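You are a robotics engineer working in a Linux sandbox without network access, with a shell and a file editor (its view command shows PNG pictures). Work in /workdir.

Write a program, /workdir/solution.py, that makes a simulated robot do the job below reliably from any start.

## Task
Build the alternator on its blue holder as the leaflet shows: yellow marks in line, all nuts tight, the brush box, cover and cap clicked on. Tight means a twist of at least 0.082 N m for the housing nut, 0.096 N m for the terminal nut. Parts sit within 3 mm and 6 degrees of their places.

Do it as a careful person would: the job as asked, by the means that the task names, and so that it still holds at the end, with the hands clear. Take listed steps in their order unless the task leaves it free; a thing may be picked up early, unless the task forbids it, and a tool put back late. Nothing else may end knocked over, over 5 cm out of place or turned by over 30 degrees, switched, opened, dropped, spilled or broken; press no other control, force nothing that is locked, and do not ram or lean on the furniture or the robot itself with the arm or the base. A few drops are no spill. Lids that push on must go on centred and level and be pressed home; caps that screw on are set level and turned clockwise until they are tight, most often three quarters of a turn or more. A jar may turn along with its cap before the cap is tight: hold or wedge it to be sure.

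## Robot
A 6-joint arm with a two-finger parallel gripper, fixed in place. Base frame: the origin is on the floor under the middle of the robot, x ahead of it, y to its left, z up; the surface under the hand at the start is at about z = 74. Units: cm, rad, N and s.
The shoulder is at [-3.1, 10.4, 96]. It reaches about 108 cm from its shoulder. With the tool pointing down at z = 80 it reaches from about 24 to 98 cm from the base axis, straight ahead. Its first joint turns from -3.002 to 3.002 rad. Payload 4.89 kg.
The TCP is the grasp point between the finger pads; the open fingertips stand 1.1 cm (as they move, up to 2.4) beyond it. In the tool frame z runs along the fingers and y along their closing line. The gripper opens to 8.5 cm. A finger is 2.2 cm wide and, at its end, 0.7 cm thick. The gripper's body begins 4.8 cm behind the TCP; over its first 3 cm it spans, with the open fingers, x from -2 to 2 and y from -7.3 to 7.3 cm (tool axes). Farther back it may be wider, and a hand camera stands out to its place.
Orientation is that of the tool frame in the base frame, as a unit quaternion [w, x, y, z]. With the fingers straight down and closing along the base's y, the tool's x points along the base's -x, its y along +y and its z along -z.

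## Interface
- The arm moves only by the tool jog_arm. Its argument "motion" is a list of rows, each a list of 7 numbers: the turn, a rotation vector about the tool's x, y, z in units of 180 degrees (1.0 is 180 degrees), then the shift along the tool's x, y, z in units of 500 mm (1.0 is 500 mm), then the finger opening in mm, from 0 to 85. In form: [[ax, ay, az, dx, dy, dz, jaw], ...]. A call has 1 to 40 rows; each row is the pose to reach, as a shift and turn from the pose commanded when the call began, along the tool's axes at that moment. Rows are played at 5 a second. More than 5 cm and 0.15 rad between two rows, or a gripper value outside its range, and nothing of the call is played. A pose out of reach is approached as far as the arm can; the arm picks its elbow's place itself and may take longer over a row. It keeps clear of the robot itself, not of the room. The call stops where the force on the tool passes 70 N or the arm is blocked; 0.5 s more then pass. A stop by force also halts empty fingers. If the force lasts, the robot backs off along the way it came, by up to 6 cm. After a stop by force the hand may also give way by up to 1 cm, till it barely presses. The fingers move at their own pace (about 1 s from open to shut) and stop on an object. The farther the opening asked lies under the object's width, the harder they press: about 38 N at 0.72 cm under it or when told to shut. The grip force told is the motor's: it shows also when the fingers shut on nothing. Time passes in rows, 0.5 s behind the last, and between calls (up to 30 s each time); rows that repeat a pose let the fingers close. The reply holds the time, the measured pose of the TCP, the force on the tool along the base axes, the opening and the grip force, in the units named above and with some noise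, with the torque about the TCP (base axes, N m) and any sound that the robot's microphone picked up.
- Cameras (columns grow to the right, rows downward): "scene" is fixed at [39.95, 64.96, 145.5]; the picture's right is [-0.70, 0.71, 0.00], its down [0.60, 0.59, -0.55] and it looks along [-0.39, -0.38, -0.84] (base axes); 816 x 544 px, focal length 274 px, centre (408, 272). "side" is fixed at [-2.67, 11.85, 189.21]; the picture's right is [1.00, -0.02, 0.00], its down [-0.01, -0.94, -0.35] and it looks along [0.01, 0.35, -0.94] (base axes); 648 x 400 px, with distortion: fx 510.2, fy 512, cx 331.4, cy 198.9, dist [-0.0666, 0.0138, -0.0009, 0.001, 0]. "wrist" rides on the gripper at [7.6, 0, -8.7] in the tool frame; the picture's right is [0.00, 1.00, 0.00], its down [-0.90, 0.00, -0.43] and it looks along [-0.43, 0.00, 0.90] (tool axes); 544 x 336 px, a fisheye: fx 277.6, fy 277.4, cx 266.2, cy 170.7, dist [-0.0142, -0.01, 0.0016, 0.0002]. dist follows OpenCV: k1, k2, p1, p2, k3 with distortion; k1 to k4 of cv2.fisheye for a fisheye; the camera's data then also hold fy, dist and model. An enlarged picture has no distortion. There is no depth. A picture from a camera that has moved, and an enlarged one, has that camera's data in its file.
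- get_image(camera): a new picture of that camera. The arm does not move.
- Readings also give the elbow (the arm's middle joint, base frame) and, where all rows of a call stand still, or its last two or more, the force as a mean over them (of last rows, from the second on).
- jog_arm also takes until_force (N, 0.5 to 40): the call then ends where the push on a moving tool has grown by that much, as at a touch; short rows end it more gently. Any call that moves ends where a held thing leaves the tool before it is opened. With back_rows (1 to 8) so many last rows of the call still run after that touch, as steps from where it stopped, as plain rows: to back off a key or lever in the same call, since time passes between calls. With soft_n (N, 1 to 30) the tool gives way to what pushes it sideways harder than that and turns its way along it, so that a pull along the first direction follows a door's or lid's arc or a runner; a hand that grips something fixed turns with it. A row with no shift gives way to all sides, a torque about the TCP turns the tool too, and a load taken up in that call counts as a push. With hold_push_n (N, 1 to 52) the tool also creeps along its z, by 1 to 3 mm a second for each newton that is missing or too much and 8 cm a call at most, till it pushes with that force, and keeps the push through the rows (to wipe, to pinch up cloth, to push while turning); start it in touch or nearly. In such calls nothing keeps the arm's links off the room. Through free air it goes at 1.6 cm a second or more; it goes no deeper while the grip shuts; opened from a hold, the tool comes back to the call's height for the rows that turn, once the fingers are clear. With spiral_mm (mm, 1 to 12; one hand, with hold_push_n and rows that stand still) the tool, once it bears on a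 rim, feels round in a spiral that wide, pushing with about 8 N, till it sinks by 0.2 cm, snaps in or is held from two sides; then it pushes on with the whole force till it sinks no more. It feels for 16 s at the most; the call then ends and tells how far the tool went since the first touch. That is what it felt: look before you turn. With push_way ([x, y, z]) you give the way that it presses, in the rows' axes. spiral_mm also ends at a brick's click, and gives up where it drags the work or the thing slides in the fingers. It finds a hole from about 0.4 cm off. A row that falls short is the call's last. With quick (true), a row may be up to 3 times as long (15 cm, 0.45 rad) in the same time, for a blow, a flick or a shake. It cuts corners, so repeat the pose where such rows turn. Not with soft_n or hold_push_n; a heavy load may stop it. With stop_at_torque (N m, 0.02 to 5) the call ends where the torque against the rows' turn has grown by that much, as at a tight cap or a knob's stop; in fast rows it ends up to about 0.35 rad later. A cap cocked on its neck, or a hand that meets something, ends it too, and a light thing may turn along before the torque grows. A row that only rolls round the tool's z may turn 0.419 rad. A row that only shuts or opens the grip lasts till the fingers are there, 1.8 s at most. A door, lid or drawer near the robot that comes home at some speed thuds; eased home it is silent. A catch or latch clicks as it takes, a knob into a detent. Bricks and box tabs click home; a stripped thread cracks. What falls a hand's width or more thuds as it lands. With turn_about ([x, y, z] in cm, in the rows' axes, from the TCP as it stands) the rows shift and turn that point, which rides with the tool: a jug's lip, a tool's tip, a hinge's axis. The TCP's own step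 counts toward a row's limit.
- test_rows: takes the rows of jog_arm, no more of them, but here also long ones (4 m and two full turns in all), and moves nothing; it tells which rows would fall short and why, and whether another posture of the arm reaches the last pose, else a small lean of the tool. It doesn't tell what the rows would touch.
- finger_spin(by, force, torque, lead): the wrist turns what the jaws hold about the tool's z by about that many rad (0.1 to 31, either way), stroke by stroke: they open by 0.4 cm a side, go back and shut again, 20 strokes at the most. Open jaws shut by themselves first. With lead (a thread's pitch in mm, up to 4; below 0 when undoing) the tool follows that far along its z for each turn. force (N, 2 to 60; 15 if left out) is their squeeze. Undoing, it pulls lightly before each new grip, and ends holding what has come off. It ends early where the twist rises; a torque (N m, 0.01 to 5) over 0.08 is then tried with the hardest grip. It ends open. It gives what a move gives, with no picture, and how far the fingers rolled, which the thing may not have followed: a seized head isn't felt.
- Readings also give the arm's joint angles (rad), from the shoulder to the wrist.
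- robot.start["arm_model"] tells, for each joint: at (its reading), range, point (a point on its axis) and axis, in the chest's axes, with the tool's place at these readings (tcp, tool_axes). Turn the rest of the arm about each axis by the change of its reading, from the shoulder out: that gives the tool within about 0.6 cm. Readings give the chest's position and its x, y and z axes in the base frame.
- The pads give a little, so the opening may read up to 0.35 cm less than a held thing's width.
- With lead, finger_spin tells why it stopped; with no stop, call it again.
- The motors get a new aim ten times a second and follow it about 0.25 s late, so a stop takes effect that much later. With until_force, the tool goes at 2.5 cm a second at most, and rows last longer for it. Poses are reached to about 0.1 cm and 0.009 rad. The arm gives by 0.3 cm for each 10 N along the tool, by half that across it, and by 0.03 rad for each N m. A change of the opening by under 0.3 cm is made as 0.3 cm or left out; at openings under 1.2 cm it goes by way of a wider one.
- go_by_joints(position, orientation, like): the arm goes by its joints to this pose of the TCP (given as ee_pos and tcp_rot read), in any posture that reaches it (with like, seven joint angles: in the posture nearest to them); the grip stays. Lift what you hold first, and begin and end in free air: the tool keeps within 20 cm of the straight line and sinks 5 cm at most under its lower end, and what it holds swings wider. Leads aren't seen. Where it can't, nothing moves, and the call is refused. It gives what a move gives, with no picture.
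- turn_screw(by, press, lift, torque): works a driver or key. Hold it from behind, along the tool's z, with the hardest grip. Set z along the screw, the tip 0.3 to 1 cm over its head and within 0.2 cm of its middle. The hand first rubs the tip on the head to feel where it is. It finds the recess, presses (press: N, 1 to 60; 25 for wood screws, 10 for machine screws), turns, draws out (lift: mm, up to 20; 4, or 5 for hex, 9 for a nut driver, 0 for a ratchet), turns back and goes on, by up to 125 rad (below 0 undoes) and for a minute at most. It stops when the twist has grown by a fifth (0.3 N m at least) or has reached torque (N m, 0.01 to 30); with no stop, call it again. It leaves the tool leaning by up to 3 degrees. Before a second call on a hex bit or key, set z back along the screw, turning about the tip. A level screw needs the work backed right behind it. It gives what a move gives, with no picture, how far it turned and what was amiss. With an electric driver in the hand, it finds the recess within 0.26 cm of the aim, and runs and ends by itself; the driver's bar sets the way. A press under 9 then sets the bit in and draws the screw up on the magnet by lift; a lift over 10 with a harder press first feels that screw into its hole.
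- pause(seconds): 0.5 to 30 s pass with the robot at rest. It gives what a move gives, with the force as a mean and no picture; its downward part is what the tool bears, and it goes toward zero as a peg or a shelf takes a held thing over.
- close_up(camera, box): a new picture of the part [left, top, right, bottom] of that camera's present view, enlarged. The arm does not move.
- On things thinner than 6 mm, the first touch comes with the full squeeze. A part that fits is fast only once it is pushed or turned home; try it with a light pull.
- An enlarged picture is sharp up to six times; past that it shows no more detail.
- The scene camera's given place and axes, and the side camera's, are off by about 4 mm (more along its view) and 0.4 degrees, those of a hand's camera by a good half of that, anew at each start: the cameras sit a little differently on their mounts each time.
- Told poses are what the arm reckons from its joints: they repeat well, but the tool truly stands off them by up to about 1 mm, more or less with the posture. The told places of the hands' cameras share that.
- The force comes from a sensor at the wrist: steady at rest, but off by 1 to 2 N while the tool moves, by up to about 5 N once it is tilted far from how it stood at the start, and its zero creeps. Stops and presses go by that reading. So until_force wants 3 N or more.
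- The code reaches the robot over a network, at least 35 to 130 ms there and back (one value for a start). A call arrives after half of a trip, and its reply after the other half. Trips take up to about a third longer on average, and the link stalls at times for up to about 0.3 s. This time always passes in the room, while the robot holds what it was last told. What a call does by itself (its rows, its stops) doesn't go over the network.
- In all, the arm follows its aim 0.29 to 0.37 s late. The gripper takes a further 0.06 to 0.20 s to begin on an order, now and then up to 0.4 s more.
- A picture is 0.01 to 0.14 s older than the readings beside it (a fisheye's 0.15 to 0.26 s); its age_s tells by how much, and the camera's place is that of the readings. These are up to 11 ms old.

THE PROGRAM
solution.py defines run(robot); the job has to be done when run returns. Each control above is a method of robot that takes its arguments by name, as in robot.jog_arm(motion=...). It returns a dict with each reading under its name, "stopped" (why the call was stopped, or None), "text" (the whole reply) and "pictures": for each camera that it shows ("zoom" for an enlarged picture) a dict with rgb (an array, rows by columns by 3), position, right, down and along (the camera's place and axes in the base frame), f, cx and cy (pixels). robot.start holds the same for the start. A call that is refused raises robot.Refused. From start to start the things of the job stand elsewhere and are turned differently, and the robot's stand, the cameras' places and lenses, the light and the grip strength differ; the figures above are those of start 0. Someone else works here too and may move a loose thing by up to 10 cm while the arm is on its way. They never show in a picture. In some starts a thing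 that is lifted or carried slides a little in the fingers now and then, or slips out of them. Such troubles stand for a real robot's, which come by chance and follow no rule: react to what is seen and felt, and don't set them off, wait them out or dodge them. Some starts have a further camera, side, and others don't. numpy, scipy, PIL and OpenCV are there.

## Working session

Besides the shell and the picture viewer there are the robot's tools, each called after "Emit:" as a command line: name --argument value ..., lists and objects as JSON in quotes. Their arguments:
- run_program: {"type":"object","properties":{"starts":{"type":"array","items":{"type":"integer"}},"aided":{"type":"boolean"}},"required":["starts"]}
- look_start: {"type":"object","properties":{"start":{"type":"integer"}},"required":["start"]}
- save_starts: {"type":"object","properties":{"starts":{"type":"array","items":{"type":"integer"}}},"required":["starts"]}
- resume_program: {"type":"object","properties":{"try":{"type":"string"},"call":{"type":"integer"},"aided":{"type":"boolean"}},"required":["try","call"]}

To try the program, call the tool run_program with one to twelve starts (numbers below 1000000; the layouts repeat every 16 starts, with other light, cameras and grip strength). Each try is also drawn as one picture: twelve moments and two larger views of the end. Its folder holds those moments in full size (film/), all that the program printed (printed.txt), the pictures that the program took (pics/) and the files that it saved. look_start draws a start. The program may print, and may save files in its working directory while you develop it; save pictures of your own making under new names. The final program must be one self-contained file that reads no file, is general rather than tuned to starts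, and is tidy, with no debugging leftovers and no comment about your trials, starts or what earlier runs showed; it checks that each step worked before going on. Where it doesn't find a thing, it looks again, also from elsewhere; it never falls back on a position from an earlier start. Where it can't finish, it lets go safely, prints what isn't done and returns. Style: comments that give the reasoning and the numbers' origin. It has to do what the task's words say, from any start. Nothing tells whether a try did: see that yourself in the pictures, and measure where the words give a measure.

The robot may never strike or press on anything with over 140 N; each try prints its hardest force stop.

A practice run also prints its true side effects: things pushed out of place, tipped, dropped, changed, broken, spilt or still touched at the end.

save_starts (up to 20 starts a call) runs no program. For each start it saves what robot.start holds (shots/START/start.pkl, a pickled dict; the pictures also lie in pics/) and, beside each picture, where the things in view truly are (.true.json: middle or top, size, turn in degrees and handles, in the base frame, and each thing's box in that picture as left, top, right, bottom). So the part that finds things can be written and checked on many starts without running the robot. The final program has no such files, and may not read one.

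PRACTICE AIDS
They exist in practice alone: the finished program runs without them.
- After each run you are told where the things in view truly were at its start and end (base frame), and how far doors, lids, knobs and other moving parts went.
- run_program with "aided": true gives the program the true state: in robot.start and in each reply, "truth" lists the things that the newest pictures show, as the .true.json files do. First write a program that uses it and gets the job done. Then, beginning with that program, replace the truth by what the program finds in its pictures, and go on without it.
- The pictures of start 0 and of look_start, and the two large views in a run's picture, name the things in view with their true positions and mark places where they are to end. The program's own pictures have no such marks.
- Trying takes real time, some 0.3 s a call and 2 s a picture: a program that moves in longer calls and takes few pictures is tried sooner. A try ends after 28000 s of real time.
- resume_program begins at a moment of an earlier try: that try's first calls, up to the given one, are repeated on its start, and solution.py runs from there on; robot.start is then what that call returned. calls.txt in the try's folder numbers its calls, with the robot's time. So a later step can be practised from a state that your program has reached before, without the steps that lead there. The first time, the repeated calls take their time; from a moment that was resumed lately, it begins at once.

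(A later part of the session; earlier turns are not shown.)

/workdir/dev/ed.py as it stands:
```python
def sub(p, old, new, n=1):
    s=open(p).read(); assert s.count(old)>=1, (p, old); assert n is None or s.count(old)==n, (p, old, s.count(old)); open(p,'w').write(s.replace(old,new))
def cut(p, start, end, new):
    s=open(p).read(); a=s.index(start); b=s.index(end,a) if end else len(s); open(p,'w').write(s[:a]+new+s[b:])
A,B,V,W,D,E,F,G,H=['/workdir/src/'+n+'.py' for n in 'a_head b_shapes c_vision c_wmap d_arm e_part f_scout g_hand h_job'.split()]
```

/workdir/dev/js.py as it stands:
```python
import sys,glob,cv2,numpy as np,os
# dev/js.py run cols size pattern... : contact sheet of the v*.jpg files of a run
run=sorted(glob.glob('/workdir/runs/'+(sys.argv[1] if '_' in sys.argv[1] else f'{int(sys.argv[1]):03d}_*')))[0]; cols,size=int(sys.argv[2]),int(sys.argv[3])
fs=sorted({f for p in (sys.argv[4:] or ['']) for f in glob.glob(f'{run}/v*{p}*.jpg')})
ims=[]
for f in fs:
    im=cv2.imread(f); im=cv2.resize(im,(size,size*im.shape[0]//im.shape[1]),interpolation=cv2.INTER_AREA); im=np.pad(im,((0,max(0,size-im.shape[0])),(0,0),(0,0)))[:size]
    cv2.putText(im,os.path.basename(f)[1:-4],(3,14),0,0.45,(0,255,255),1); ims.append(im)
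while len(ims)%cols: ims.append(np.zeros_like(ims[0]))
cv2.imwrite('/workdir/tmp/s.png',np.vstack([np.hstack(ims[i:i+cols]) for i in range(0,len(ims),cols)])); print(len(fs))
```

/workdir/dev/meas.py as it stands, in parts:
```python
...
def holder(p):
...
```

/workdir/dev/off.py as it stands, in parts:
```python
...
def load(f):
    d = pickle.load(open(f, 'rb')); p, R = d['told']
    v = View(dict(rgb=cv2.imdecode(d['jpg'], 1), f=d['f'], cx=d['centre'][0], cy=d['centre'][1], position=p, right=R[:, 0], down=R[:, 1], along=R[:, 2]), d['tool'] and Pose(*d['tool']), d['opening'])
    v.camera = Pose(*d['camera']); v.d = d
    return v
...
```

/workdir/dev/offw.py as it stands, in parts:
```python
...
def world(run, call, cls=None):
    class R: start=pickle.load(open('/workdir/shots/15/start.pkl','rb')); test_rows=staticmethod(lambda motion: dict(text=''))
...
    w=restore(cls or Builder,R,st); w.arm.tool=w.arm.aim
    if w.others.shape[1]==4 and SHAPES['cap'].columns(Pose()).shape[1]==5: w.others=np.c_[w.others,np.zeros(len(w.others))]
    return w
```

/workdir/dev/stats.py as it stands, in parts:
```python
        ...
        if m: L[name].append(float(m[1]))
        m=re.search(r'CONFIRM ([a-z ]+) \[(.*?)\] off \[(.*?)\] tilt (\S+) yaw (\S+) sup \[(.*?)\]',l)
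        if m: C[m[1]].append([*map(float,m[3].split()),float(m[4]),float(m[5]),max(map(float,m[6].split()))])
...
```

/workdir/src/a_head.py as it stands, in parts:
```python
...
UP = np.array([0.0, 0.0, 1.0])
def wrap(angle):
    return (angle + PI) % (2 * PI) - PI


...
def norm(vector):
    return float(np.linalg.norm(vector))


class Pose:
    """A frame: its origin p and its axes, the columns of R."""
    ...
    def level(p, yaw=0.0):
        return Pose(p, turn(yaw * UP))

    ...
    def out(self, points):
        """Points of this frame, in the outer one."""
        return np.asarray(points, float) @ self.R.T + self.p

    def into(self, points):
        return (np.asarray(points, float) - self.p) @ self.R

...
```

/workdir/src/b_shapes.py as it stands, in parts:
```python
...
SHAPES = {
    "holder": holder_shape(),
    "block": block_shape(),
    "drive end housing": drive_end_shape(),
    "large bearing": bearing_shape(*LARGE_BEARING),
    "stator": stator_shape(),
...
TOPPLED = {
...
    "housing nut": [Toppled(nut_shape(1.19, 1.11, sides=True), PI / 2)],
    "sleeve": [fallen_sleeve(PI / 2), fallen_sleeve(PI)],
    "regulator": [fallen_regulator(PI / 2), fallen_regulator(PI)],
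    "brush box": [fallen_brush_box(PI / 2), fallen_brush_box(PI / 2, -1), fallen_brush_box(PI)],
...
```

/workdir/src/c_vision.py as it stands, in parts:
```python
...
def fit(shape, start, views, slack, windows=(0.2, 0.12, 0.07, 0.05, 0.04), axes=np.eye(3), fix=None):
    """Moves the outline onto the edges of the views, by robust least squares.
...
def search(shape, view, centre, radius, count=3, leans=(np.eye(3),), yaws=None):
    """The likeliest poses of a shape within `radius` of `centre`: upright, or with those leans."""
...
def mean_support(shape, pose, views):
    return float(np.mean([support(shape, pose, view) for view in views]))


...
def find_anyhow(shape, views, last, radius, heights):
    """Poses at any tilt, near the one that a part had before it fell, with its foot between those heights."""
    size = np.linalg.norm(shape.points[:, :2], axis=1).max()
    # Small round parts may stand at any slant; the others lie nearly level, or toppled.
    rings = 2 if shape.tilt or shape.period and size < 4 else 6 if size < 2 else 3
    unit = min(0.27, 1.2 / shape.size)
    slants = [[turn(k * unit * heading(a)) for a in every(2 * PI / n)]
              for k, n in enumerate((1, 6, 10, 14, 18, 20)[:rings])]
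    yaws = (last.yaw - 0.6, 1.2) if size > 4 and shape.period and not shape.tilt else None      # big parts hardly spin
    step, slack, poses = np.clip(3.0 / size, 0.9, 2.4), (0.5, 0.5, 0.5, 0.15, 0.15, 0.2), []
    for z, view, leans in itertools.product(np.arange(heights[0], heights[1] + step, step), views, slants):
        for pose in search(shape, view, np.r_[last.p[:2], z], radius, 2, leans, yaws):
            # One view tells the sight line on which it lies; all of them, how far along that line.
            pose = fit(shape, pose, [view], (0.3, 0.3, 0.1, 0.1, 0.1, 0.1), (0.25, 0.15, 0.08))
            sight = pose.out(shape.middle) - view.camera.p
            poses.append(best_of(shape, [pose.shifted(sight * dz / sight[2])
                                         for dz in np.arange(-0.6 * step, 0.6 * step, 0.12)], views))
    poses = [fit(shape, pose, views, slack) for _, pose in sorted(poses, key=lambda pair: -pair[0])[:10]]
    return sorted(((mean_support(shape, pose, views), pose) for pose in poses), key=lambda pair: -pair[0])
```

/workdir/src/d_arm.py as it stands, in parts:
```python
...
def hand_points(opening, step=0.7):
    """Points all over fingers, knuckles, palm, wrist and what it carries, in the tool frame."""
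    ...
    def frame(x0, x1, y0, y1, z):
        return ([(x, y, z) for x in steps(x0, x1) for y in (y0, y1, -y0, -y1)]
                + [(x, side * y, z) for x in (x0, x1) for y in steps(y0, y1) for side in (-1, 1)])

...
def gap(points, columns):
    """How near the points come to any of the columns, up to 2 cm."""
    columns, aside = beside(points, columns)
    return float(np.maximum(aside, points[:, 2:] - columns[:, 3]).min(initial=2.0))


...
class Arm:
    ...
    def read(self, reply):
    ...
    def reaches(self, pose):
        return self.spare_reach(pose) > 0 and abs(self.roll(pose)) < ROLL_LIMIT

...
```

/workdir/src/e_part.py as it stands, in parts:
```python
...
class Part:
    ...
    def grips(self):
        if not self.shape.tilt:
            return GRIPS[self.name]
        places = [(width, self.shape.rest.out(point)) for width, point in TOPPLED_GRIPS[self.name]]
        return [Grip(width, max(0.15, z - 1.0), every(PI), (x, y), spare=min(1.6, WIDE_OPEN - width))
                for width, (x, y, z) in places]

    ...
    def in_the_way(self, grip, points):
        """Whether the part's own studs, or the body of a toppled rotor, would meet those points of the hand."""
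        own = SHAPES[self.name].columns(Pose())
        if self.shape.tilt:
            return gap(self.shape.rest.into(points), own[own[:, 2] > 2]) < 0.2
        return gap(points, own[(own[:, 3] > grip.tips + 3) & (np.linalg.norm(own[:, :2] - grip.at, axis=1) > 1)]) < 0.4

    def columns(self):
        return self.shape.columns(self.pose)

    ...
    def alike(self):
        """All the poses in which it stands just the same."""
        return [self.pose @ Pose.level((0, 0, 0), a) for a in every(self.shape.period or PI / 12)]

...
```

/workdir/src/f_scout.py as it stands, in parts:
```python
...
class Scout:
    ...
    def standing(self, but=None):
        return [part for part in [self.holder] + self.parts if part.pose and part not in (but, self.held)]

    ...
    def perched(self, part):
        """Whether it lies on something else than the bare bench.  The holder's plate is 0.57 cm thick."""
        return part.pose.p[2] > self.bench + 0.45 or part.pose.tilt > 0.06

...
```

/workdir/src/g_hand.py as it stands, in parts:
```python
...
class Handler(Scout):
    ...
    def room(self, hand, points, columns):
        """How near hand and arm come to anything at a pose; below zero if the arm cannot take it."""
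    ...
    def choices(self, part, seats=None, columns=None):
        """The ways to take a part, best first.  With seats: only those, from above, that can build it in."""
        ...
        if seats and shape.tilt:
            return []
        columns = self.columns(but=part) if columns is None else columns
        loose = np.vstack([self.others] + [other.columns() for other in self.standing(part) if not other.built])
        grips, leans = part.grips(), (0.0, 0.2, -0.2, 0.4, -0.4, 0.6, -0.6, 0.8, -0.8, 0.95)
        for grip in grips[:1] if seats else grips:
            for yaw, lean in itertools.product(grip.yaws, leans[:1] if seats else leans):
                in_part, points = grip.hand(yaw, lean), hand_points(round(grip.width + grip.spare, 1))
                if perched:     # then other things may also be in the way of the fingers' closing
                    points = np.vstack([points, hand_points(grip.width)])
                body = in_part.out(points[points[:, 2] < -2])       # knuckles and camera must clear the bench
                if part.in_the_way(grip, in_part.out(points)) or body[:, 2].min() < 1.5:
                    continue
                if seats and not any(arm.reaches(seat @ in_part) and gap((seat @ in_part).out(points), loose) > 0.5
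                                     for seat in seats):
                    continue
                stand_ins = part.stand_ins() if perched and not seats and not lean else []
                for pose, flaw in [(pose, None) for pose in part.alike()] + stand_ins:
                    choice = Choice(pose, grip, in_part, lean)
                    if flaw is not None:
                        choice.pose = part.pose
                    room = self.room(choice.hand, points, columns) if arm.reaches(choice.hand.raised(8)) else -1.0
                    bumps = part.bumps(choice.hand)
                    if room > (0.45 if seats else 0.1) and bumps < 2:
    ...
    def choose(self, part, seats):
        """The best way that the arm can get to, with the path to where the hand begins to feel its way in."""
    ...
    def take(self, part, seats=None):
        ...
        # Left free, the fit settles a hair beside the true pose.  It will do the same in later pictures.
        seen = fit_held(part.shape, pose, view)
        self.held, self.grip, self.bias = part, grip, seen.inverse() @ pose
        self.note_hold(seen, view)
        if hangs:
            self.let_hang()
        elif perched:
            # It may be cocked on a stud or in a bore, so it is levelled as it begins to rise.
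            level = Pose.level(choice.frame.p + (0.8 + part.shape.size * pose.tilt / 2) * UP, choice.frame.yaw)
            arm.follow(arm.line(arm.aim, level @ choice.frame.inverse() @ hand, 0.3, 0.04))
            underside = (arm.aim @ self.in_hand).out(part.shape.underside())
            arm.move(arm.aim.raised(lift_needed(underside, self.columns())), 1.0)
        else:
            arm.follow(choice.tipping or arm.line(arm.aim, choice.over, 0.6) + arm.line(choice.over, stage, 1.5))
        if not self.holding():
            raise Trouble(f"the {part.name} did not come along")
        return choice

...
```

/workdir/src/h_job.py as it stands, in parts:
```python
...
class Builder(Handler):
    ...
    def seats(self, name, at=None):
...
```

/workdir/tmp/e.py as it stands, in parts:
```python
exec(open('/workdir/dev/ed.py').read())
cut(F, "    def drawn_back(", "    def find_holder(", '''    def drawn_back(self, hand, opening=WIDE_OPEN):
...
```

```bash
cd /workdir && grep -A12 "DROP regulator" runs/046_start74/log.txt | grep "levels" | sed 's/np.float64//g' | cut -c1-330; echo; grep -A42 "DROP housing nut" runs/046_start75/log.txt | grep -v levels| cut -c1-170 | head -36;  echo; grep -A22 "DROP cap" runs/046_start75/log.txt | grep -v levels| cut -c1-170
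```

```text
[524 853s] levels 0.82 0.02 0.0 [(0.78, (12.05), 0.0), (0.72, (12.2), 0.0), (0.79, (11.83), 0.0), (0.39, (12.06), 1.57), (0.39, (12.31), 1.57), (0.38, (11.8), 1.57), (0.59, (11.6), 3.14), (0.56, (11.72), 3.14), (0.81, (11.02), 3.14)]
[539 886s] levels 0.77 0.0 0.0 [(0.75, (12.02), 0.0), (0.61, (12.17), 0.0), (0.77, (11.81), 0.0), (0.38, (12.05), 1.57), (0.37, (12.28), 1.57), (0.36, (11.79), 1.57), (0.54, (11.51), 3.14), (0.51, (11.63), 3.14), (0.82, (10.99), 3.14)]
[554 920s] levels 0.83 0.01 0.0 [(0.81, (12.09), 0.0), (0.63, (12.23), 0.0), (0.77, (11.88), 0.0), (0.45, (12.09), 1.57), (0.41, (12.33), 1.57), (0.41, (11.86), 1.57), (0.55, (11.59), 3.14), (0.54, (11.7), 3.14), (0.82, (11.08), 3.14)]
[569 974s] levels 0.09 0.32 1.571 [(0.15, (1.54), 0.0), (0.14, (1.79), 0.0), (0.15, (1.29), 0.0), (0.23, (1.57), 1.57), (0.22, (1.82), 1.57), (0.23, (1.33), 1.57), (0.14, (1.01), 3.14), (0.13, (1.27), 3.14), (0.15, (0.76), 3.14)]

[351 600s] DROP housing nut row 22 of 24 at [ 4.411  4.479 16.014]
[354 602s] TRUE [([3.7, -18.6, 0.5], 0), ([9.1, 12.2, 0.5], 90)]
[363 619s] perch0 housing nut [61.767 -7.498 87.76 ] 0.339 tilt 0.058 sup 0.65 
[369 645s] perchclose0 housing nut [61.729 -7.645 87.521] 0.541 tilt 0.000 sup 0.64 
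[378 659s] perch0 housing nut [61.997 -9.989 75.855] -1.248 tilt 0.289 sup 0.57 
[384 699s] perchclose0 housing nut [ 62.404 -10.004  75.851] -0.421 tilt 0.000 sup 0.27 
[388 702s] search housing nut 1.571 (array([ 74.03 , -16.582,  74.145]), -0.8701018654056963)
[392 707s] look housing nut [ 74.12  -16.633  74.114] -0.898 tilt 0.000 sup 0.89 
[395 710s] look2_1.6 housing nut [ 74.125 -16.631  74.152] -0.898 tilt 0.000 sup 0.88 
[398 714s] look housing nut [ 74.141 -16.618  74.113] -0.899 tilt 0.000 sup 0.85 
[401 716s] look2_1.6 housing nut [ 74.135 -16.625  74.113] -0.896 tilt 0.000 sup 0.85 
[407 723s] search housing nut 1.571 (array([ 74.021, -16.764,  74.145]), 2.2652409915123926)
[410 728s] look housing nut [ 74.157 -16.609  74.116] -0.897 tilt 0.000 sup 0.89 
[413 731s] look2_1.6 housing nut [ 74.15  -16.615  74.105] -0.894 tilt 0.000 sup 0.89 
[416 734s] look housing nut [ 74.119 -16.628  74.112] -0.895 tilt 0.000 sup 0.90 
[419 737s] look2_1.6 housing nut [ 74.128 -16.624  74.162] -0.898 tilt 0.000 sup 0.87 
[425 744s] search housing nut 1.571 (array([55.57 , -8.954, 74.072]), 0.7426564219373969)
[429 751s] look housing nut [55.954 -8.16  74.096] 0.128 tilt 0.000 sup 0.43 
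[433 754s] look2_1.6 housing nut [55.97  -9.421 74.123] 1.714 tilt 0.000 sup 0.23 
[444 768s] perch0 housing nut [56.525 -8.868 76.754] -0.012 tilt 0.337 sup 0.52 
[452 790s] perchclose0 housing nut [56.114 -8.984 76.614] -3.129 tilt 0.000 sup 0.33 
[460 799s] search housing nut 1.571 (array([68.078, -8.499, 74.121]), -1.2433534268905266)
[463 807s] look housing nut [66.722 -7.532 74.103] -2.917 tilt 0.000 sup 0.47 
[466 810s] look2_1.6 housing nut [66.852 -9.835 74.11 ] 0.006 tilt 0.000 sup 0.33 
[475 823s] perch0 housing nut [ 66.708 -11.323  75.065] 0.716 tilt 0.077 sup 0.55 
[481 846s] perchclose0 housing nut [ 66.843 -11.345  75.453] -0.567 tilt 0.000 sup 0.30 
[484 853s] search housing nut 1.571 (array([54.735, -8.981, 74.07 ]), 0.9014932249493959)
[488 860s] look housing nut [55.785 -9.975 74.097] -0.013 tilt 0.000 sup 0.22 
[492 863s] look2_1.6 housing nut [55.786 -9.087 74.103] 0.004 tilt 0.000 sup 0.19 
[503 877s] perch0 housing nut [56.992 -8.61  77.225] 3.13 tilt 0.096 sup 0.57 
[511 899s] perchclose0 housing nut [57.117 -8.966 77.45 ] -3.09 tilt 0.000 sup 0.31 
[515 906s] search housing nut 1.571 (array([68.17 , -8.961, 74.123]), 2.4313654463906023)
[518 913s] look housing nut [ 66.829 -10.199  74.099] 0.009 tilt 0.000 sup 0.32 
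[521 916s] look2_1.6 housing nut [66.608 -7.723 74.095] 3.13 tilt 0.000 sup 0.36 
[530 930s] perch0 housing nut [ 66.628 -10.95   75.209] 0.892 tilt 0.150 sup 0.49 
[536 952s] perchclose0 housing nut [ 66.995 -10.584  75.607] 2.799 tilt 0.000 sup 0.33 

[998 1759s] DROP cap row 6 of 11 at [10.741  1.004 17.112]
[1001 1762s] TRUE [([4.6, -17.0, 0.8], 90)]
[1010 1777s] perch0 cap [ 58.057 -12.432  79.287] 0.0 tilt 0.010 sup 0.67 
[1016 1817s] perchclose0 cap [ 58.036 -12.421  79.543] -0.0 tilt 0.000 sup 0.43 
[1019 1821s] search cap 1.571 (array([ 44.897, -12.367,  74.036]), 2.130337469741188)
[1023 1829s] look cap [ 44.797 -12.229  74.12 ] 0.521 tilt 0.000 sup 0.71 
[1027 1832s] look2_1.6 cap [ 44.801 -12.243  73.973] 0.516 tilt 0.000 sup 0.72 
[1031 1835s] look cap [ 44.805 -12.221  74.107] 0.518 tilt 0.000 sup 0.73 
[1035 1838s] look2_1.6 cap [ 44.817 -12.255  74.01 ] 0.516 tilt 0.000 sup 0.72 
[1046 1852s] perch0 cap [ 44.359 -12.533  74.382] 0.016 tilt 1.033 sup 0.77 
[1054 1865s] perchclose0 cap [ 44.845 -12.213  74.163] 0.529 tilt 0.000 sup 0.74 
[1058 1869s] look cap [ 44.799 -12.231  74.107] 0.518 tilt 0.000 sup 0.73 
[1062 1872s] look2_1.6 cap [ 44.812 -12.265  74.089] 0.514 tilt 0.000 sup 0.68 
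[1066 1875s] look cap [ 44.802 -12.221  74.11 ] 0.519 tilt 0.000 sup 0.74 
[1070 1878s] look2_1.6 cap [ 44.802 -12.234  73.987] 0.517 tilt 0.000 sup 0.73 
[1081 1892s] perch0 cap [ 44.681 -12.384  76.208] 0.016 tilt 0.324 sup 0.49 
[1089 1918s] perchclose0 cap [ 44.695 -12.345  75.882] 0.016 tilt 0.392 sup 0.42 
[1093 1925s] search cap 0.0 None
[1097 1931s] search cap 0.0 None
[1122 1954s] search cap 0.0 None
```

```bash
cd /workdir && grep -n "class Toppled" -A62 src/b_shapes.py | cut -c1-170; grep -n "^TOPPLED\|^def postures\|^SLANTED" -A12 src/b_shapes.py | cut -c1-170
```

```text
107:class Toppled(Shape):
108-    """A part that was spun about its axis, then tilted with its top towards +x.  This frame is level, under it."""
109-
110-    def __init__(self, upright, tilt, spin=0.0):
111-        super().__init__(upright.spacing, upright.period if tilt == PI else 2 * PI)
112-        self.upright, self.tilt, self.spin = upright, tilt, spin
113-        self.skin = np.array([[*at, z] + r * heading(a) for at, r, _, low, high in upright.solids
114-                              for z in np.linspace(low, high, 2 + int(high - low)) for a in every(PI / 6)])
115-        self.rest = self.leaning(tilt)
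116-        self.points = self.rest.out(upright.points)
117-        for x, y, z in self.rest.out(self.skin):
118-            self.column(0.4, z, (x, y))
119-        # So near the bench the hand can swing by a quarter turn only: what is upside down first goes on its side.
120-        self.halfway = Toppled(upright, PI / 2, spin) if tilt == PI else None
121-
122-    def leaning(self, tilt):
123-        """The part's own frame when it touches the bench at that tilt, with its foot where it is now."""
124-        R = turn([0, tilt, 0]) @ turn(self.spin * UP)
125-        return Pose((-self.upright.height / 2 * math.sin(self.tilt), 0, -(self.skin @ R[2]).min()), R)
126-
127-    def seen_from(self, eye):
128-        points, tangents = self.upright.seen_from(self.rest.into(eye))
129-        return self.rest.out(points), tangents @ self.rest.R.T
130-
131-
132-STUD_ANGLES = np.radians([45.0, 135.0, -141.9, -38.1])
133-STUDS = [6.155 * heading(a)[:2] for a in STUD_ANGLES]
134-TERMINAL = np.array([3.345, -1.355])    # the copper stud; the rectifier's peg mirrors it
135-PEG = TERMINAL * [-1, 1]
136-REGULATOR_AT = np.array([0.0, -3.64])
137-
138-
139-def holder_shape():
140-    s = Shape(0.35)
141-    s.ring(4.165, 3.52).ring(2.8, 3.52).ring(4.165, 0.59).ring(2.8, 0.59).solid(4.165, 0, 3.52, bore=2.8)
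142-    s.lines([(9.48, 5.49), (-9.48, 5.49), (-9.48, -5.49), (9.48, -5.49)], 0.57)
143-    for x, r, tip in ((7.2, 0.47, 0.236), (-6.8, 0.307, 0.153)):
144-        at = (x, 0)
145-        s.ring(0.79, 3.93, at).wall(0.79, 0.8, 3.7, at).solid(0.79, 0, 3.93, at)
146-        s.ring(tip, 6.19, at).wall(r, 4.1, 5.5, at).solid(r, 0, 5.9, at).column(r, 6.2, at)
147-    for x in np.linspace(-8.7, 8.7, 16):
148-        for y in np.linspace(-4.7, 4.7, 9):
149-            if abs(x) > 8 or abs(y) > 4:
150-                s.column(0.9, 1.0 if abs(x) > 7 and abs(y) > 3 else 0.6, (x, y))    # bolts in the corners
151-    return s
152-
153-
154-def block_shape():
155-    s = Shape(0.3, PI / 2).lines([(4.22, 4.22), (-4.22, 4.22), (-4.22, -4.22), (4.22, -4.22)], 4.5)
156-    for at in itertools.product(np.linspace(-3.7, 3.7, 10), repeat=2):
157-        s.column(0.6, 4.6, at)
158-    return s
159-
160-
161-def drive_end_shape():
162-    s = Shape(0.3)
163-    s.ring(5.41, 3.39).ring(5.175, 3.39).solid(5.41, 0.3, 3.39, bore=4.7)
164-    s.ring(2.25, 1.67).ring(1.91, 1.67).ring(0.97, 0.31).solid(2.25, 0, 1.67, bore=1.85)
165-    for x, hole, end in ((7.2, 0.496, 1.12), (-6.8, 0.33, 0.96)):
166-        s.ring(hole, 1.59, (x, 0)).ring(end, 1.59, (x, 0), 0 if x > 0 else PI, 2.2)
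167-        s.column(end, 1.6, (x, 0)).column(1.7, 1.6, (0.8 * x, 0))
168-    for at in STUDS:
169-        s.wall(0.28, 4.0, 9.4, at).ring(0.19, 9.83, at).solid(0.28, 2, 9.7, at).column(0.8, 3.4, at)
340:TOPPLED = {
341-    "rotor": [Toppled(rotor_shape(sides=True), tilt) for tilt in (1.07, PI / 2, 2.07)],
342-    "housing nut": [Toppled(nut_shape(1.19, 1.11, sides=True), PI / 2)],
343-    "sleeve": [fallen_sleeve(PI / 2), fallen_sleeve(PI)],
344-    "regulator": [fallen_regulator(PI / 2), fallen_regulator(PI)],
345-    "brush box": [fallen_brush_box(PI / 2), fallen_brush_box(PI / 2, -1), fallen_brush_box(PI)],
346-    "bush": [Toppled(SHAPES["bush"], 1.35), Toppled(SHAPES["bush"], PI)],
347-    "terminal nut": [Toppled(nut_shape(1.41, 0.9, sides=True), PI / 2)],
348-    "cap": [Toppled(SHAPES["cap"], PI / 2), Toppled(SHAPES["cap"], PI)],
349-}
350-
351-# On a slant a bearing's face is foreshortened, and its side tells more.
352:SLANTED = {**SHAPES, "large bearing": bearing_shape(*LARGE_BEARING, sides=True),
353-           "small bearing": bearing_shape(*SMALL_BEARING, sides=True)}
354-
355-
356:def postures(name, shapes=SHAPES):
357-    return [shapes[name], *TOPPLED.get(name, ())]
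358-
359-
```

```bash
cd /workdir && ls runs/046_start75 | grep -E "^v0(39|40)" ; ls runs/046_start75/ | grep state; cat dev/offw.py; python3 dev/js.py 046_start75 3 400 v0392 v0395 v1023
```

```text
v0392_look_housingnut.jpg
v0392_look_housingnut.pk
v0395_look2_1.6_housingnut.jpg
v0395_look2_1.6_housingnut.pk
v0398_look_housingnut.jpg
v0398_look_housingnut.pk
v0401_look2_1.6_housingnut.jpg
v0401_look2_1.6_housingnut.pk
state_0042_survey.txt
state_0088_driveendhousing.txt
state_0135_largebearing.txt
state_0180_stator.txt
state_0234_rotor.txt
state_0256_smallbearing.txt
state_0282_sleeve.txt
state_0336_slipringhousing.txt
state_0666_regulator.txt
state_0738_rectifier.txt
state_0781_brushbox.txt
state_0831_cover.txt
state_0947_bush.txt
state_0987_terminalnut.txt
# offline builder from a checkpoint: w = world('045_start67', 743)
import sys; sys.path.insert(0,'/workdir/dev')
from off import *
exec(open('/workdir/dev/dbg.py').read())
say=lambda *a: print(*a)
def world(run, call, cls=None):
    class R: start=pickle.load(open('/workdir/shots/15/start.pkl','rb')); test_rows=staticmethod(lambda motion: dict(text=''))
    st=eval(__import__('re').sub(r'<<run_path>[^<>]*>','None',open(glob.glob(f'/workdir/runs/{run}/state_{call:04d}*')[0]).read()), dict(inf=math.inf, np=np, array=np.array))
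    w=restore(cls or Builder,R,st); w.arm.tool=w.arm.aim
    if w.others.shape[1]==4 and SHAPES['cap'].columns(Pose()).shape[1]==5: w.others=np.c_[w.others,np.zeros(len(w.others))]
    return wTraceback (most recent call last):
  File "/workdir/dev/js.py", line 10, in <module>
    cv2.imwrite('/workdir/tmp/s.png',np.vstack([np.hstack(ims[i:i+cols]) for i in range(0,len(ims),cols)])); print(len(fs))
                                     ~~~~~~~~~^^^^^^^^^^^^^^^^^^^^^^^^^^^^^^^^^^^^^^^^^^^^^^^^^^^^^^^^^^^^
    return _nx.concatenate(arrs, 0, dtype=dtype, casting=casting)
           ~~~~~~~~~~~~~~~^^^^^^^^^^^^^^^^^^^^^^^^^^^^^^^^^^^^^^^
ValueError: need at least one array to concatenate
```

View /workdir/tmp/s.png

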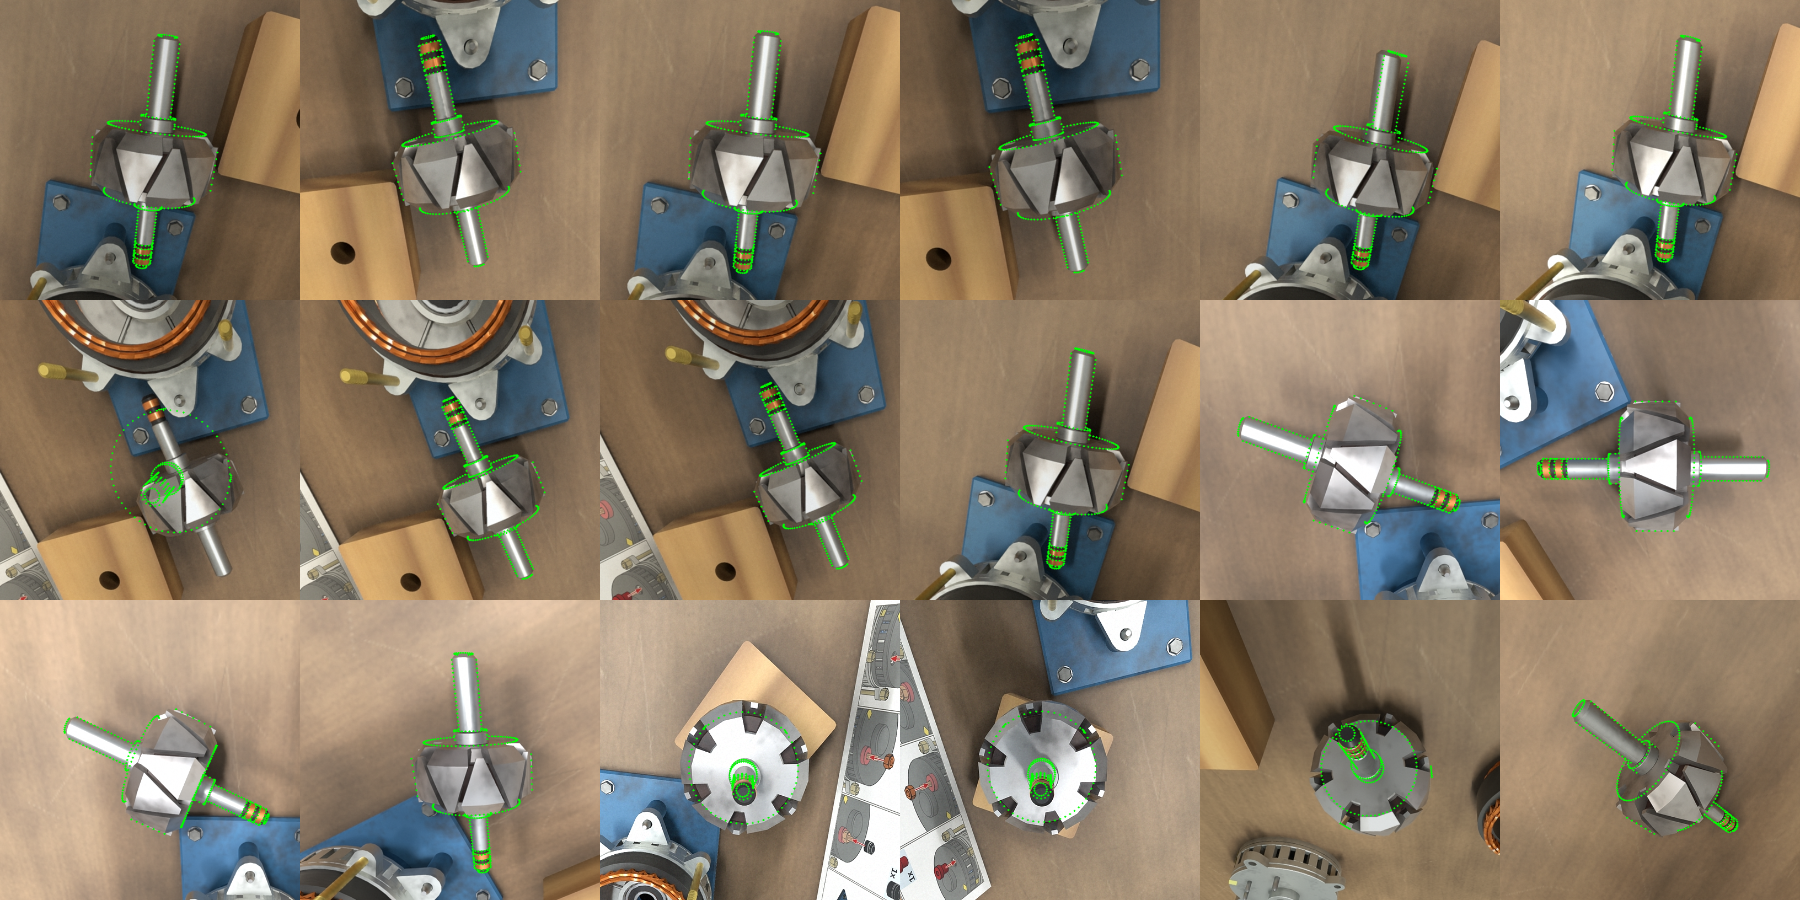

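```bash
cd /workdir && cat dev/js.py; cat > tmp/o1.py <<'EOF'
import sys; sys.path.insert(0,'/workdir/dev')
from offw import *
w = world('046_start75', 336)
part = w.part('housing nut')
part.shape = TOPPLED['housing nut'][0]; part.pose = Pose.level([74.13,-16.62,74.11], -0.898); part.lost=True
cols = w.columns(but=part)
d = np.linalg.norm(cols[:,:2]-part.pose.p[:2],axis=1)-cols[:,2]
for k in np.argsort(d)[:8]: print(cols[k].round(1), d[k].round(1))
print(len(w.choices(part)))
for p in w.standing(): print(p.name, p.pose.p.round(1))
EOF
python3 tmp/o1.py 2>&1 | cut -c1-200
```

```text
import sys,glob,cv2,numpy as np,os
# dev/js.py run cols size pattern... : contact sheet of the v*.jpg files of a run
run=sorted(glob.glob('/workdir/runs/'+(sys.argv[1] if '_' in sys.argv[1] else f'{int(sys.argv[1]):03d}_*')))[0]; cols,size=int(sys.argv[2]),int(sys.argv[3])
fs=sorted({f for p in (sys.argv[4:] or ['']) for f in glob.glob(f'{run}/v*{p}*.jpg')})
ims=[]
for f in fs:
    im=cv2.imread(f); im=cv2.resize(im,(size,size*im.shape[0]//im.shape[1]),interpolation=cv2.INTER_AREA); im=np.pad(im,((0,max(0,size-im.shape[0])),(0,0),(0,0)))[:size]
    cv2.putText(im,os.path.basename(f)[1:-4],(3,14),0,0.45,(0,255,255),1); ims.append(im)
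while len(ims)%cols: ims.append(np.zeros_like(ims[0]))
cv2.imwrite('/workdir/tmp/s.png',np.vstack([np.hstack(ims[i:i+cols]) for i in range(0,len(ims),cols)])); print(len(fs))
[ 78.4 -17.    0.7  75.2] 3.5
[ 78.3 -16.    0.7  75.2] 3.6
[ 78.4 -18.    0.7  75.2] 3.7
[ 78.3 -15.    0.7  75.2] 3.8
[ 78.4 -19.    0.7  98.2] 4.1
[ 78.3 -14.    0.7  75.2] 4.3
[ 79.4 -17.    0.7  76.9] 4.5
[ 79.3 -16.    0.7  76.9] 4.6
0
holder [61.8 -7.5 74.1]
slip ring housing [61.9 -7.5 82.4]
drive end housing [61.9 -7.6 77.7]
cover [ 78.4 -44.7  74.2]
stator [61.8 -7.5 79.6]
rectifier [ 70.7 -32.8  74.1]
rotor [61.8 -7.6 75.1]
regulator [ 53.6 -19.8  74.1]
bush [ 49.5 -37.8  74.1]
brush box [ 63.5 -48.6  74.1]
large bearing [61.9 -7.5 78.2]
sleeve [61.8 -7.6 84.6]
small bearing [61.8 -7.5 84.6]
housing nut [ 43.6 -11.4  74. ]
housing nut [ 74.1 -16.6  74.1]
housing nut [ 55.  -25.9  74.1]
housing nut [ 62.7 -36.9  74.1]
cap [ 63.9 -23.5  74.1]
terminal nut [ 60.2 -25.7  74.1]
```

```bash
cd /workdir && ls runs/046_start72 | grep -E "state|perchclose0.*pk"; cat > tmp/o2.py <<'EOF'
import sys; sys.path.insert(0,'/workdir/dev')
from offw import *
call=int(sorted(glob.glob('/workdir/runs/046_start72/state_*'))[-1].split('state_')[1][:4])
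w = world('046_start72', call)
part = w.part('stator')
d = pickle.load(open('/workdir/runs/046_start72/v0163_perchclose0_stator.pk','rb'))
part.pose = Pose(*d['pose']); part.lost=True
print(part.pose.p, part.pose.R[:,2], w.perched(part))
cols = w.columns(but=part); grip=part.grips()[0]
pts=np.vstack([hand_points(round(grip.width+grip.spare,1)), hand_points(grip.width)])
for pose in part.alike():
    hand = pose @ grip.hand(0.0)
    P=hand.out(pts)
    print(w.holder.pose.into(hand.p).round(1), round(w.room(hand, pts, cols),2), w.arm.reaches(hand), round(gap(P,cols),2), part.in_the_way(grip, grip.hand(0.).out(pts)))
print(len(w.choices(part)), len(w.choices(part, w.seats('stator'))))
print(w.choose(part,None))
EOF
python3 tmp/o2.py 2>&1 | cut -c1-200;  python3 dev/js.py 046_start72 3 400 0163 0157
```

```text
state_0045_survey.txt
state_0091_driveendhousing.txt
state_0134_largebearing.txt
v0120_perchclose0_largebearing.pk
v0163_perchclose0_stator.pk
v0178_perchclose0_stator.pk
v0193_perchclose0_stator.pk
[ 60.957 -12.424  80.213] [ 0.266 -0.024  0.964] True
[-4.3  0.1  9.8] 0.14 True 0.14 True
[-4.1 -1.  10.1] 0.49 True 0.49 True
[-3.7 -2.  10.3] -0.14 True -0.14 True
[-3.  -2.8 10.6] -0.22 True -0.22 True
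[-2.  -3.5 10.7] -0.14 True -0.14 True
[-1.  -3.9 10.8] 1.11 True 1.11 True
[ 0.1 -4.  10.8] 1.11 True 1.11 True
[ 1.3 -3.8 10.7] 0.87 True 0.87 True
[ 2.3 -3.4 10.6] -0.0 True -0.0 True
[ 3.2 -2.7 10.4] -0.05 True -0.05 True
[ 3.9 -1.8 10.1] -1.0 False -0.22 True
[ 4.3 -0.8  9.8] -1.0 False 0.18 True
[4.4 0.3 9.5] -0.16 True -0.16 True
[4.2 1.4 9.2] -0.24 True -0.24 True
[3.8 2.4 9. ] -0.24 True -0.24 True
[3.  3.2 8.7] -0.51 True -0.51 True
[2.1 3.9 8.6] -0.41 True -0.41 True
[1.1 4.3 8.5] -0.35 True -0.35 True
[-0.1  4.4  8.5] -0.36 True -0.36 True
[-1.2  4.2  8.6] -0.32 True -0.32 True
[-2.2  3.8  8.7] -0.78 True -0.78 True
[-3.1  3.1  8.9] -0.7 True -0.7 True
[-3.8  2.2  9.2] -0.25 True -0.25 True
[-4.2  1.2  9.5] -0.22 True -0.22 True
0 0
(None, None)
4
```

```bash
cd /workdir && cat dev/off.py | head -40; ls runs/046_start78 | grep "^p0"; python3 dev/js.py 046_start78 4 400 0185 0191; grep -n "def stator_shape" -A14 src/b_shapes.py
```

```text
import pickle, glob, sys, time
for f in sorted(glob.glob('/workdir/src/[a-y]_*.py')): exec(open(f).read())
np.set_printoptions(suppress=True, precision=2, linewidth=170)
def load(f):
    d = pickle.load(open(f, 'rb')); p, R = d['told']
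    v = View(dict(rgb=cv2.imdecode(d['jpg'], 1), f=d['f'], cx=d['centre'][0], cy=d['centre'][1], position=p, right=R[:, 0], down=R[:, 1], along=R[:, 2]), d['tool'] and Pose(*d['tool']), d['opening'])
    v.camera = Pose(*d['camera']); v.d = d
    return v
def sheet(ims, cols, name='/workdir/tmp/s.png', scale=1):
    h, w = max(i.shape[0] for i in ims), max(i.shape[1] for i in ims)
    out = np.zeros((h * -(-len(ims) // cols), w * cols, 3), np.uint8)
    for k, i in enumerate(ims): out[k // cols * h:k // cols * h + i.shape[0], k % cols * w:k % cols * w + i.shape[1]] = i
    cv2.imwrite(name, cv2.resize(out[..., ::-1], None, fx=scale, fy=scale, interpolation=cv2.INTER_AREA))
RUNS = sorted(glob.glob('/workdir/runs/01[89]_*/truth.pk'), key=lambda f: int(f.split('start')[1].split('/')[0]))
NAMES = {'wound stator': 'stator', 'small rotor': 'rotor', 'bearing sleeve': 'sleeve', 'small rectifier': 'rectifier', 'blue regulator': 'regulator', 'terminal bush': 'bush', 'end cover': 'cover', 'terminal cap': 'cap'}
def survey(f):
    d = pickle.load(open(f, 'rb')); H = Pose(*d['holder']); things = []
    for t in d['truth']:
        n = NAMES.get(t['name'], t['name']); pose = Pose.level([*t['centre'][:2], t['foot_top_z'][0]], math.radians(t['yaw']))
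        off = {'rectifier': (0, -1.33, 0), 'brush box': (0, .68, 0), 'drive end housing': (-.28, 0, 0)}.get(n, (0, 0, 0))
        things.append((n, pose @ Pose(off)))
    return H, [load(g) for g in sorted(glob.glob(f.replace('truth.pk', 's*.pk')))], things
p0102_0.pk
p0102_1.pk
p0122_0.pk
p0122_1.pk
p0142_0.pk
p0142_1.pk
p0185_0.pk
p0185_1.pk
p0246_0.pk
p0246_1.pk
4
271:def stator_shape():
272-    s = Shape(0.35, 0)
273-    s.ring(4.99, 3.41).ring(4.99, 1.0).ring(3.836, 3.41).ring(3.836, 1.0).wall(4.99, 1.1, 3.3)
274-    s.ring(4.564, 4.34).ring(3.983, 4.34)
275-    return s.solid(4.99, 1.0, 3.41, bore=3.836).solid(4.564, 0, 4.34, bore=3.983)
276-
277-
278-def rotor_shape(sides=False):
279-    s = Shape(0.14, 0)
280-    s.on_bench = (1.0, 1.0, 0.4, 0, 0, 0)       # in the wooden block's hole it stands 0.3 cm higher
281-    s.ring(0.36, 13.79).wall(0.591, 9.7, 13.3).solid(0.591, 8.7, 13.5)
282-    s.ring(0.881, 9.51).ring(0.881, 8.7).solid(0.881, 8.7, 9.51)
283-    s.ring(0.52, 0.0).wall(0.7, 0.3, 4.0).solid(0.69, 0.1, 4.5)
284-    s.spacing = 0.25
285-    for z in (12.02, 12.29, 12.73, 13.03, 13.48):       # the slip rings
```

View /workdir/tmp/s.png

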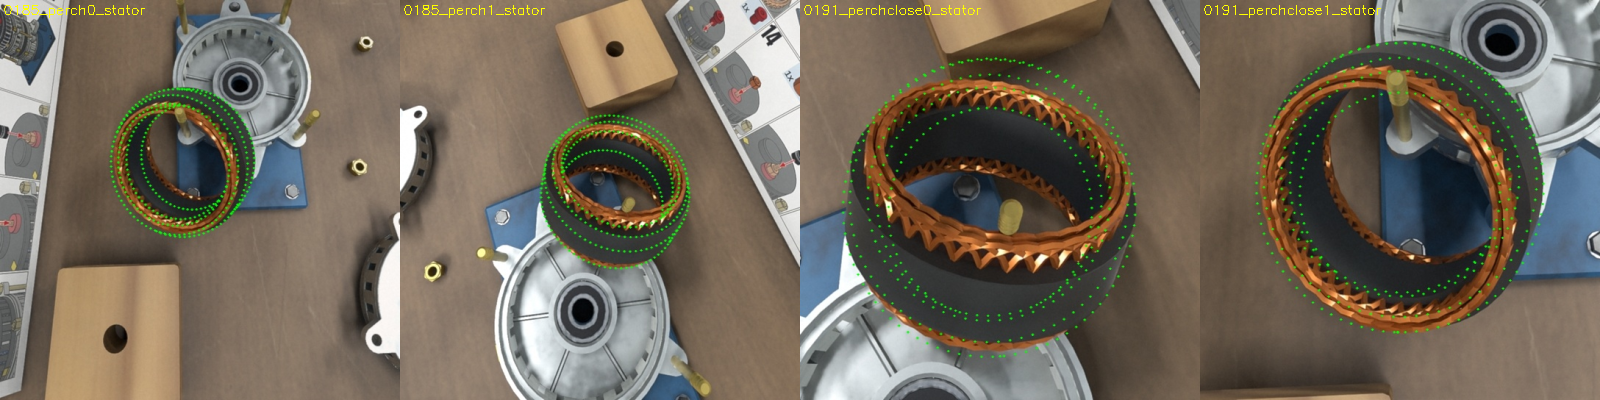

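```bash
cd /workdir && cat > tmp/e1.py <<'EOF'
exec(open('/workdir/dev/ed.py').read())
sub(V, '''    # Small round parts may stand at any slant; the others lie nearly level, or toppled.
    rings = 2 if shape.tilt or shape.period and size < 4 else 6 if size < 2 else 3''',
'''    # Round parts may stand at a steep slant; the others lie nearly level, or toppled.
    rings = 2 if shape.tilt or shape.period and size < 4 else 3 if shape.period else 6 if size < 2 else 5''')
sub(G, '''                if perched:     # then other things may also be in the way of the fingers' closing
                    points = np.vstack([points, hand_points(grip.width)])
                body = in_part.out(points[points[:, 2] < -2])       # knuckles and camera must clear the bench
                if part.in_the_way(grip, in_part.out(points)) or body[:, 2].min() < 1.5:
                    continue
''', '''                body = in_part.out(points[points[:, 2] < -2])       # knuckles and camera must clear the bench
                if part.in_the_way(grip, in_part.out(points)) or body[:, 2].min() < 1.5:
                    continue
                if perched:     # then other things may also be in the way of the fingers' closing
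                    points = np.vstack([points, hand_points(grip.width)])
''')
sub(G, '''            level = Pose.level(choice.frame.p + (0.8 + part.shape.size * pose.tilt / 2) * UP, choice.frame.yaw)
''', '''            half = part.shape.height / 2
            foot = choice.frame.out(half * UP) + (0.8 + part.shape.size * pose.tilt / 2 - half) * UP
            level = Pose.level(foot, choice.frame.yaw)
''')
EOF
python3 tmp/e1.py; cat > tmp/o3.py <<'EOF'
import sys; sys.path.insert(0,'/workdir/dev')
from offw import *
views=[load(f'/workdir/runs/046_start78/p0185_{k}.pk') for k in (0,1)]
d=views[0].d; last=Pose(*d['last']); t=time.time()
for radius in (2.5,7.0):
    r=find_anyhow(SHAPES['stator'], views, last, radius, d['heights'])
    print(radius, time.time()-t, [(round(s,2), p.p.round(1), round(p.tilt,2)) for s,p in r[:3]])
call=int(sorted(glob.glob('/workdir/runs/046_start78/state_*'))[-1].split('state_')[1][:4])
w = world('046_start78', call); part=w.part('stator'); part.pose=r[0][1]; part.lost=True
print(len(w.choices(part)), len(w.choices(part, w.seats('stator'))))
EOF
python3 tmp/o3.py 2>&1 | cut -c1-250; python3 tmp/o2.py 2>&1 | tail -2 | cut -c1-200
```

```text
2.5 17.89687156677246 [(0.75, array([58.6, 48.2, 79.4]), 0.7), (0.74, array([58.6, 48.2, 79.4]), 0.7), (0.74, array([58.6, 48.2, 79.4]), 0.7)]
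7.0 45.29087972640991 [(0.75, array([58.6, 48.2, 79.4]), 0.7), (0.74, array([58.6, 48.2, 79.4]), 0.7), (0.74, array([58.6, 48.2, 79.4]), 0.7)]
68 18
31 8
(<off.Choice object at 0x7fda8ed10440>, [<off.Pose object at 0x7fda8cba3e90>, <off.Pose object at 0x7fda8cb23f50>, <off.Pose object at 0x7fda8cb22b70>, <off.Pose object at 0x7fda8cb21790>, <off.Pose o
```

```bash
cd /workdir && cat > tmp/o4.py <<'EOF'
import sys,re,os; sys.path.insert(0,'/workdir/dev')
from offw import *
name=sys.argv[1]; tag=name.replace(' ','')
for run in sorted(glob.glob('/workdir/runs/03[4-9]_*')+glob.glob('/workdir/runs/04[4-6]_*')):
    fs=sorted(glob.glob(f'{run}/v*_ver0_{tag}.pk'))
    if not fs or not os.path.exists(run+'/log.txt'): continue
    f=fs[-1]; views=[load(f), load(f.replace('ver0','ver1'))]
    line=[l for l in open(run+'/log.txt') if 'CONFIRM '+name in l][-1]
    yaw=float(re.search(r'yaw (\S+)',line).group(1)); old=Pose(*views[0].d['pose']); seat=Pose.level(old.p, old.yaw-yaw)
    shape=SHAPES[name]
    poses=[fit(shape, seat@Pose.level((0,0,0),a), views, (0.1,0.1,0.3,0.02,0.02,0.03)) for a in (0,0.04,-0.04,0.08,-0.08)]
    print(run[-12:], yaw, [(round(wrap(p.yaw-seat.yaw),3), round(mean_support(shape,p,views),2)) for p in poses])
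EOF
python3 tmp/o4.py cover 2>&1 | cut -c1-200
```

```text
/045_start67 0.002 [(0.002, 0.93), (0.002, 0.93), (0.001, 0.92), (0.079, 0.74), (-0.065, 0.74)]
/046_start73 -0.064 [(-0.064, 0.9), (0.04, 0.72), (-0.065, 0.9), (0.119, 0.7), (-0.065, 0.9)]
/046_start74 -0.038 [(-0.038, 0.9), (0.022, 0.74), (-0.039, 0.9), (0.077, 0.71), (-0.039, 0.9)]
/046_start75 -0.006 [(-0.006, 0.87), (-0.005, 0.88), (-0.007, 0.87), (0.089, 0.69), (-0.046, 0.7)]
/046_start76 0.007 [(0.007, 0.9), (0.008, 0.9), (0.006, 0.9), (0.084, 0.73), (-0.058, 0.72)]
/046_start77 -0.01 [(-0.01, 0.75), (0.03, 0.73), (-0.071, 0.9), (0.117, 0.71), (-0.071, 0.91)]
/046_start79 0.009 [(0.009, 0.87), (0.01, 0.87), (0.008, 0.87), (0.09, 0.7), (-0.063, 0.7)]
```

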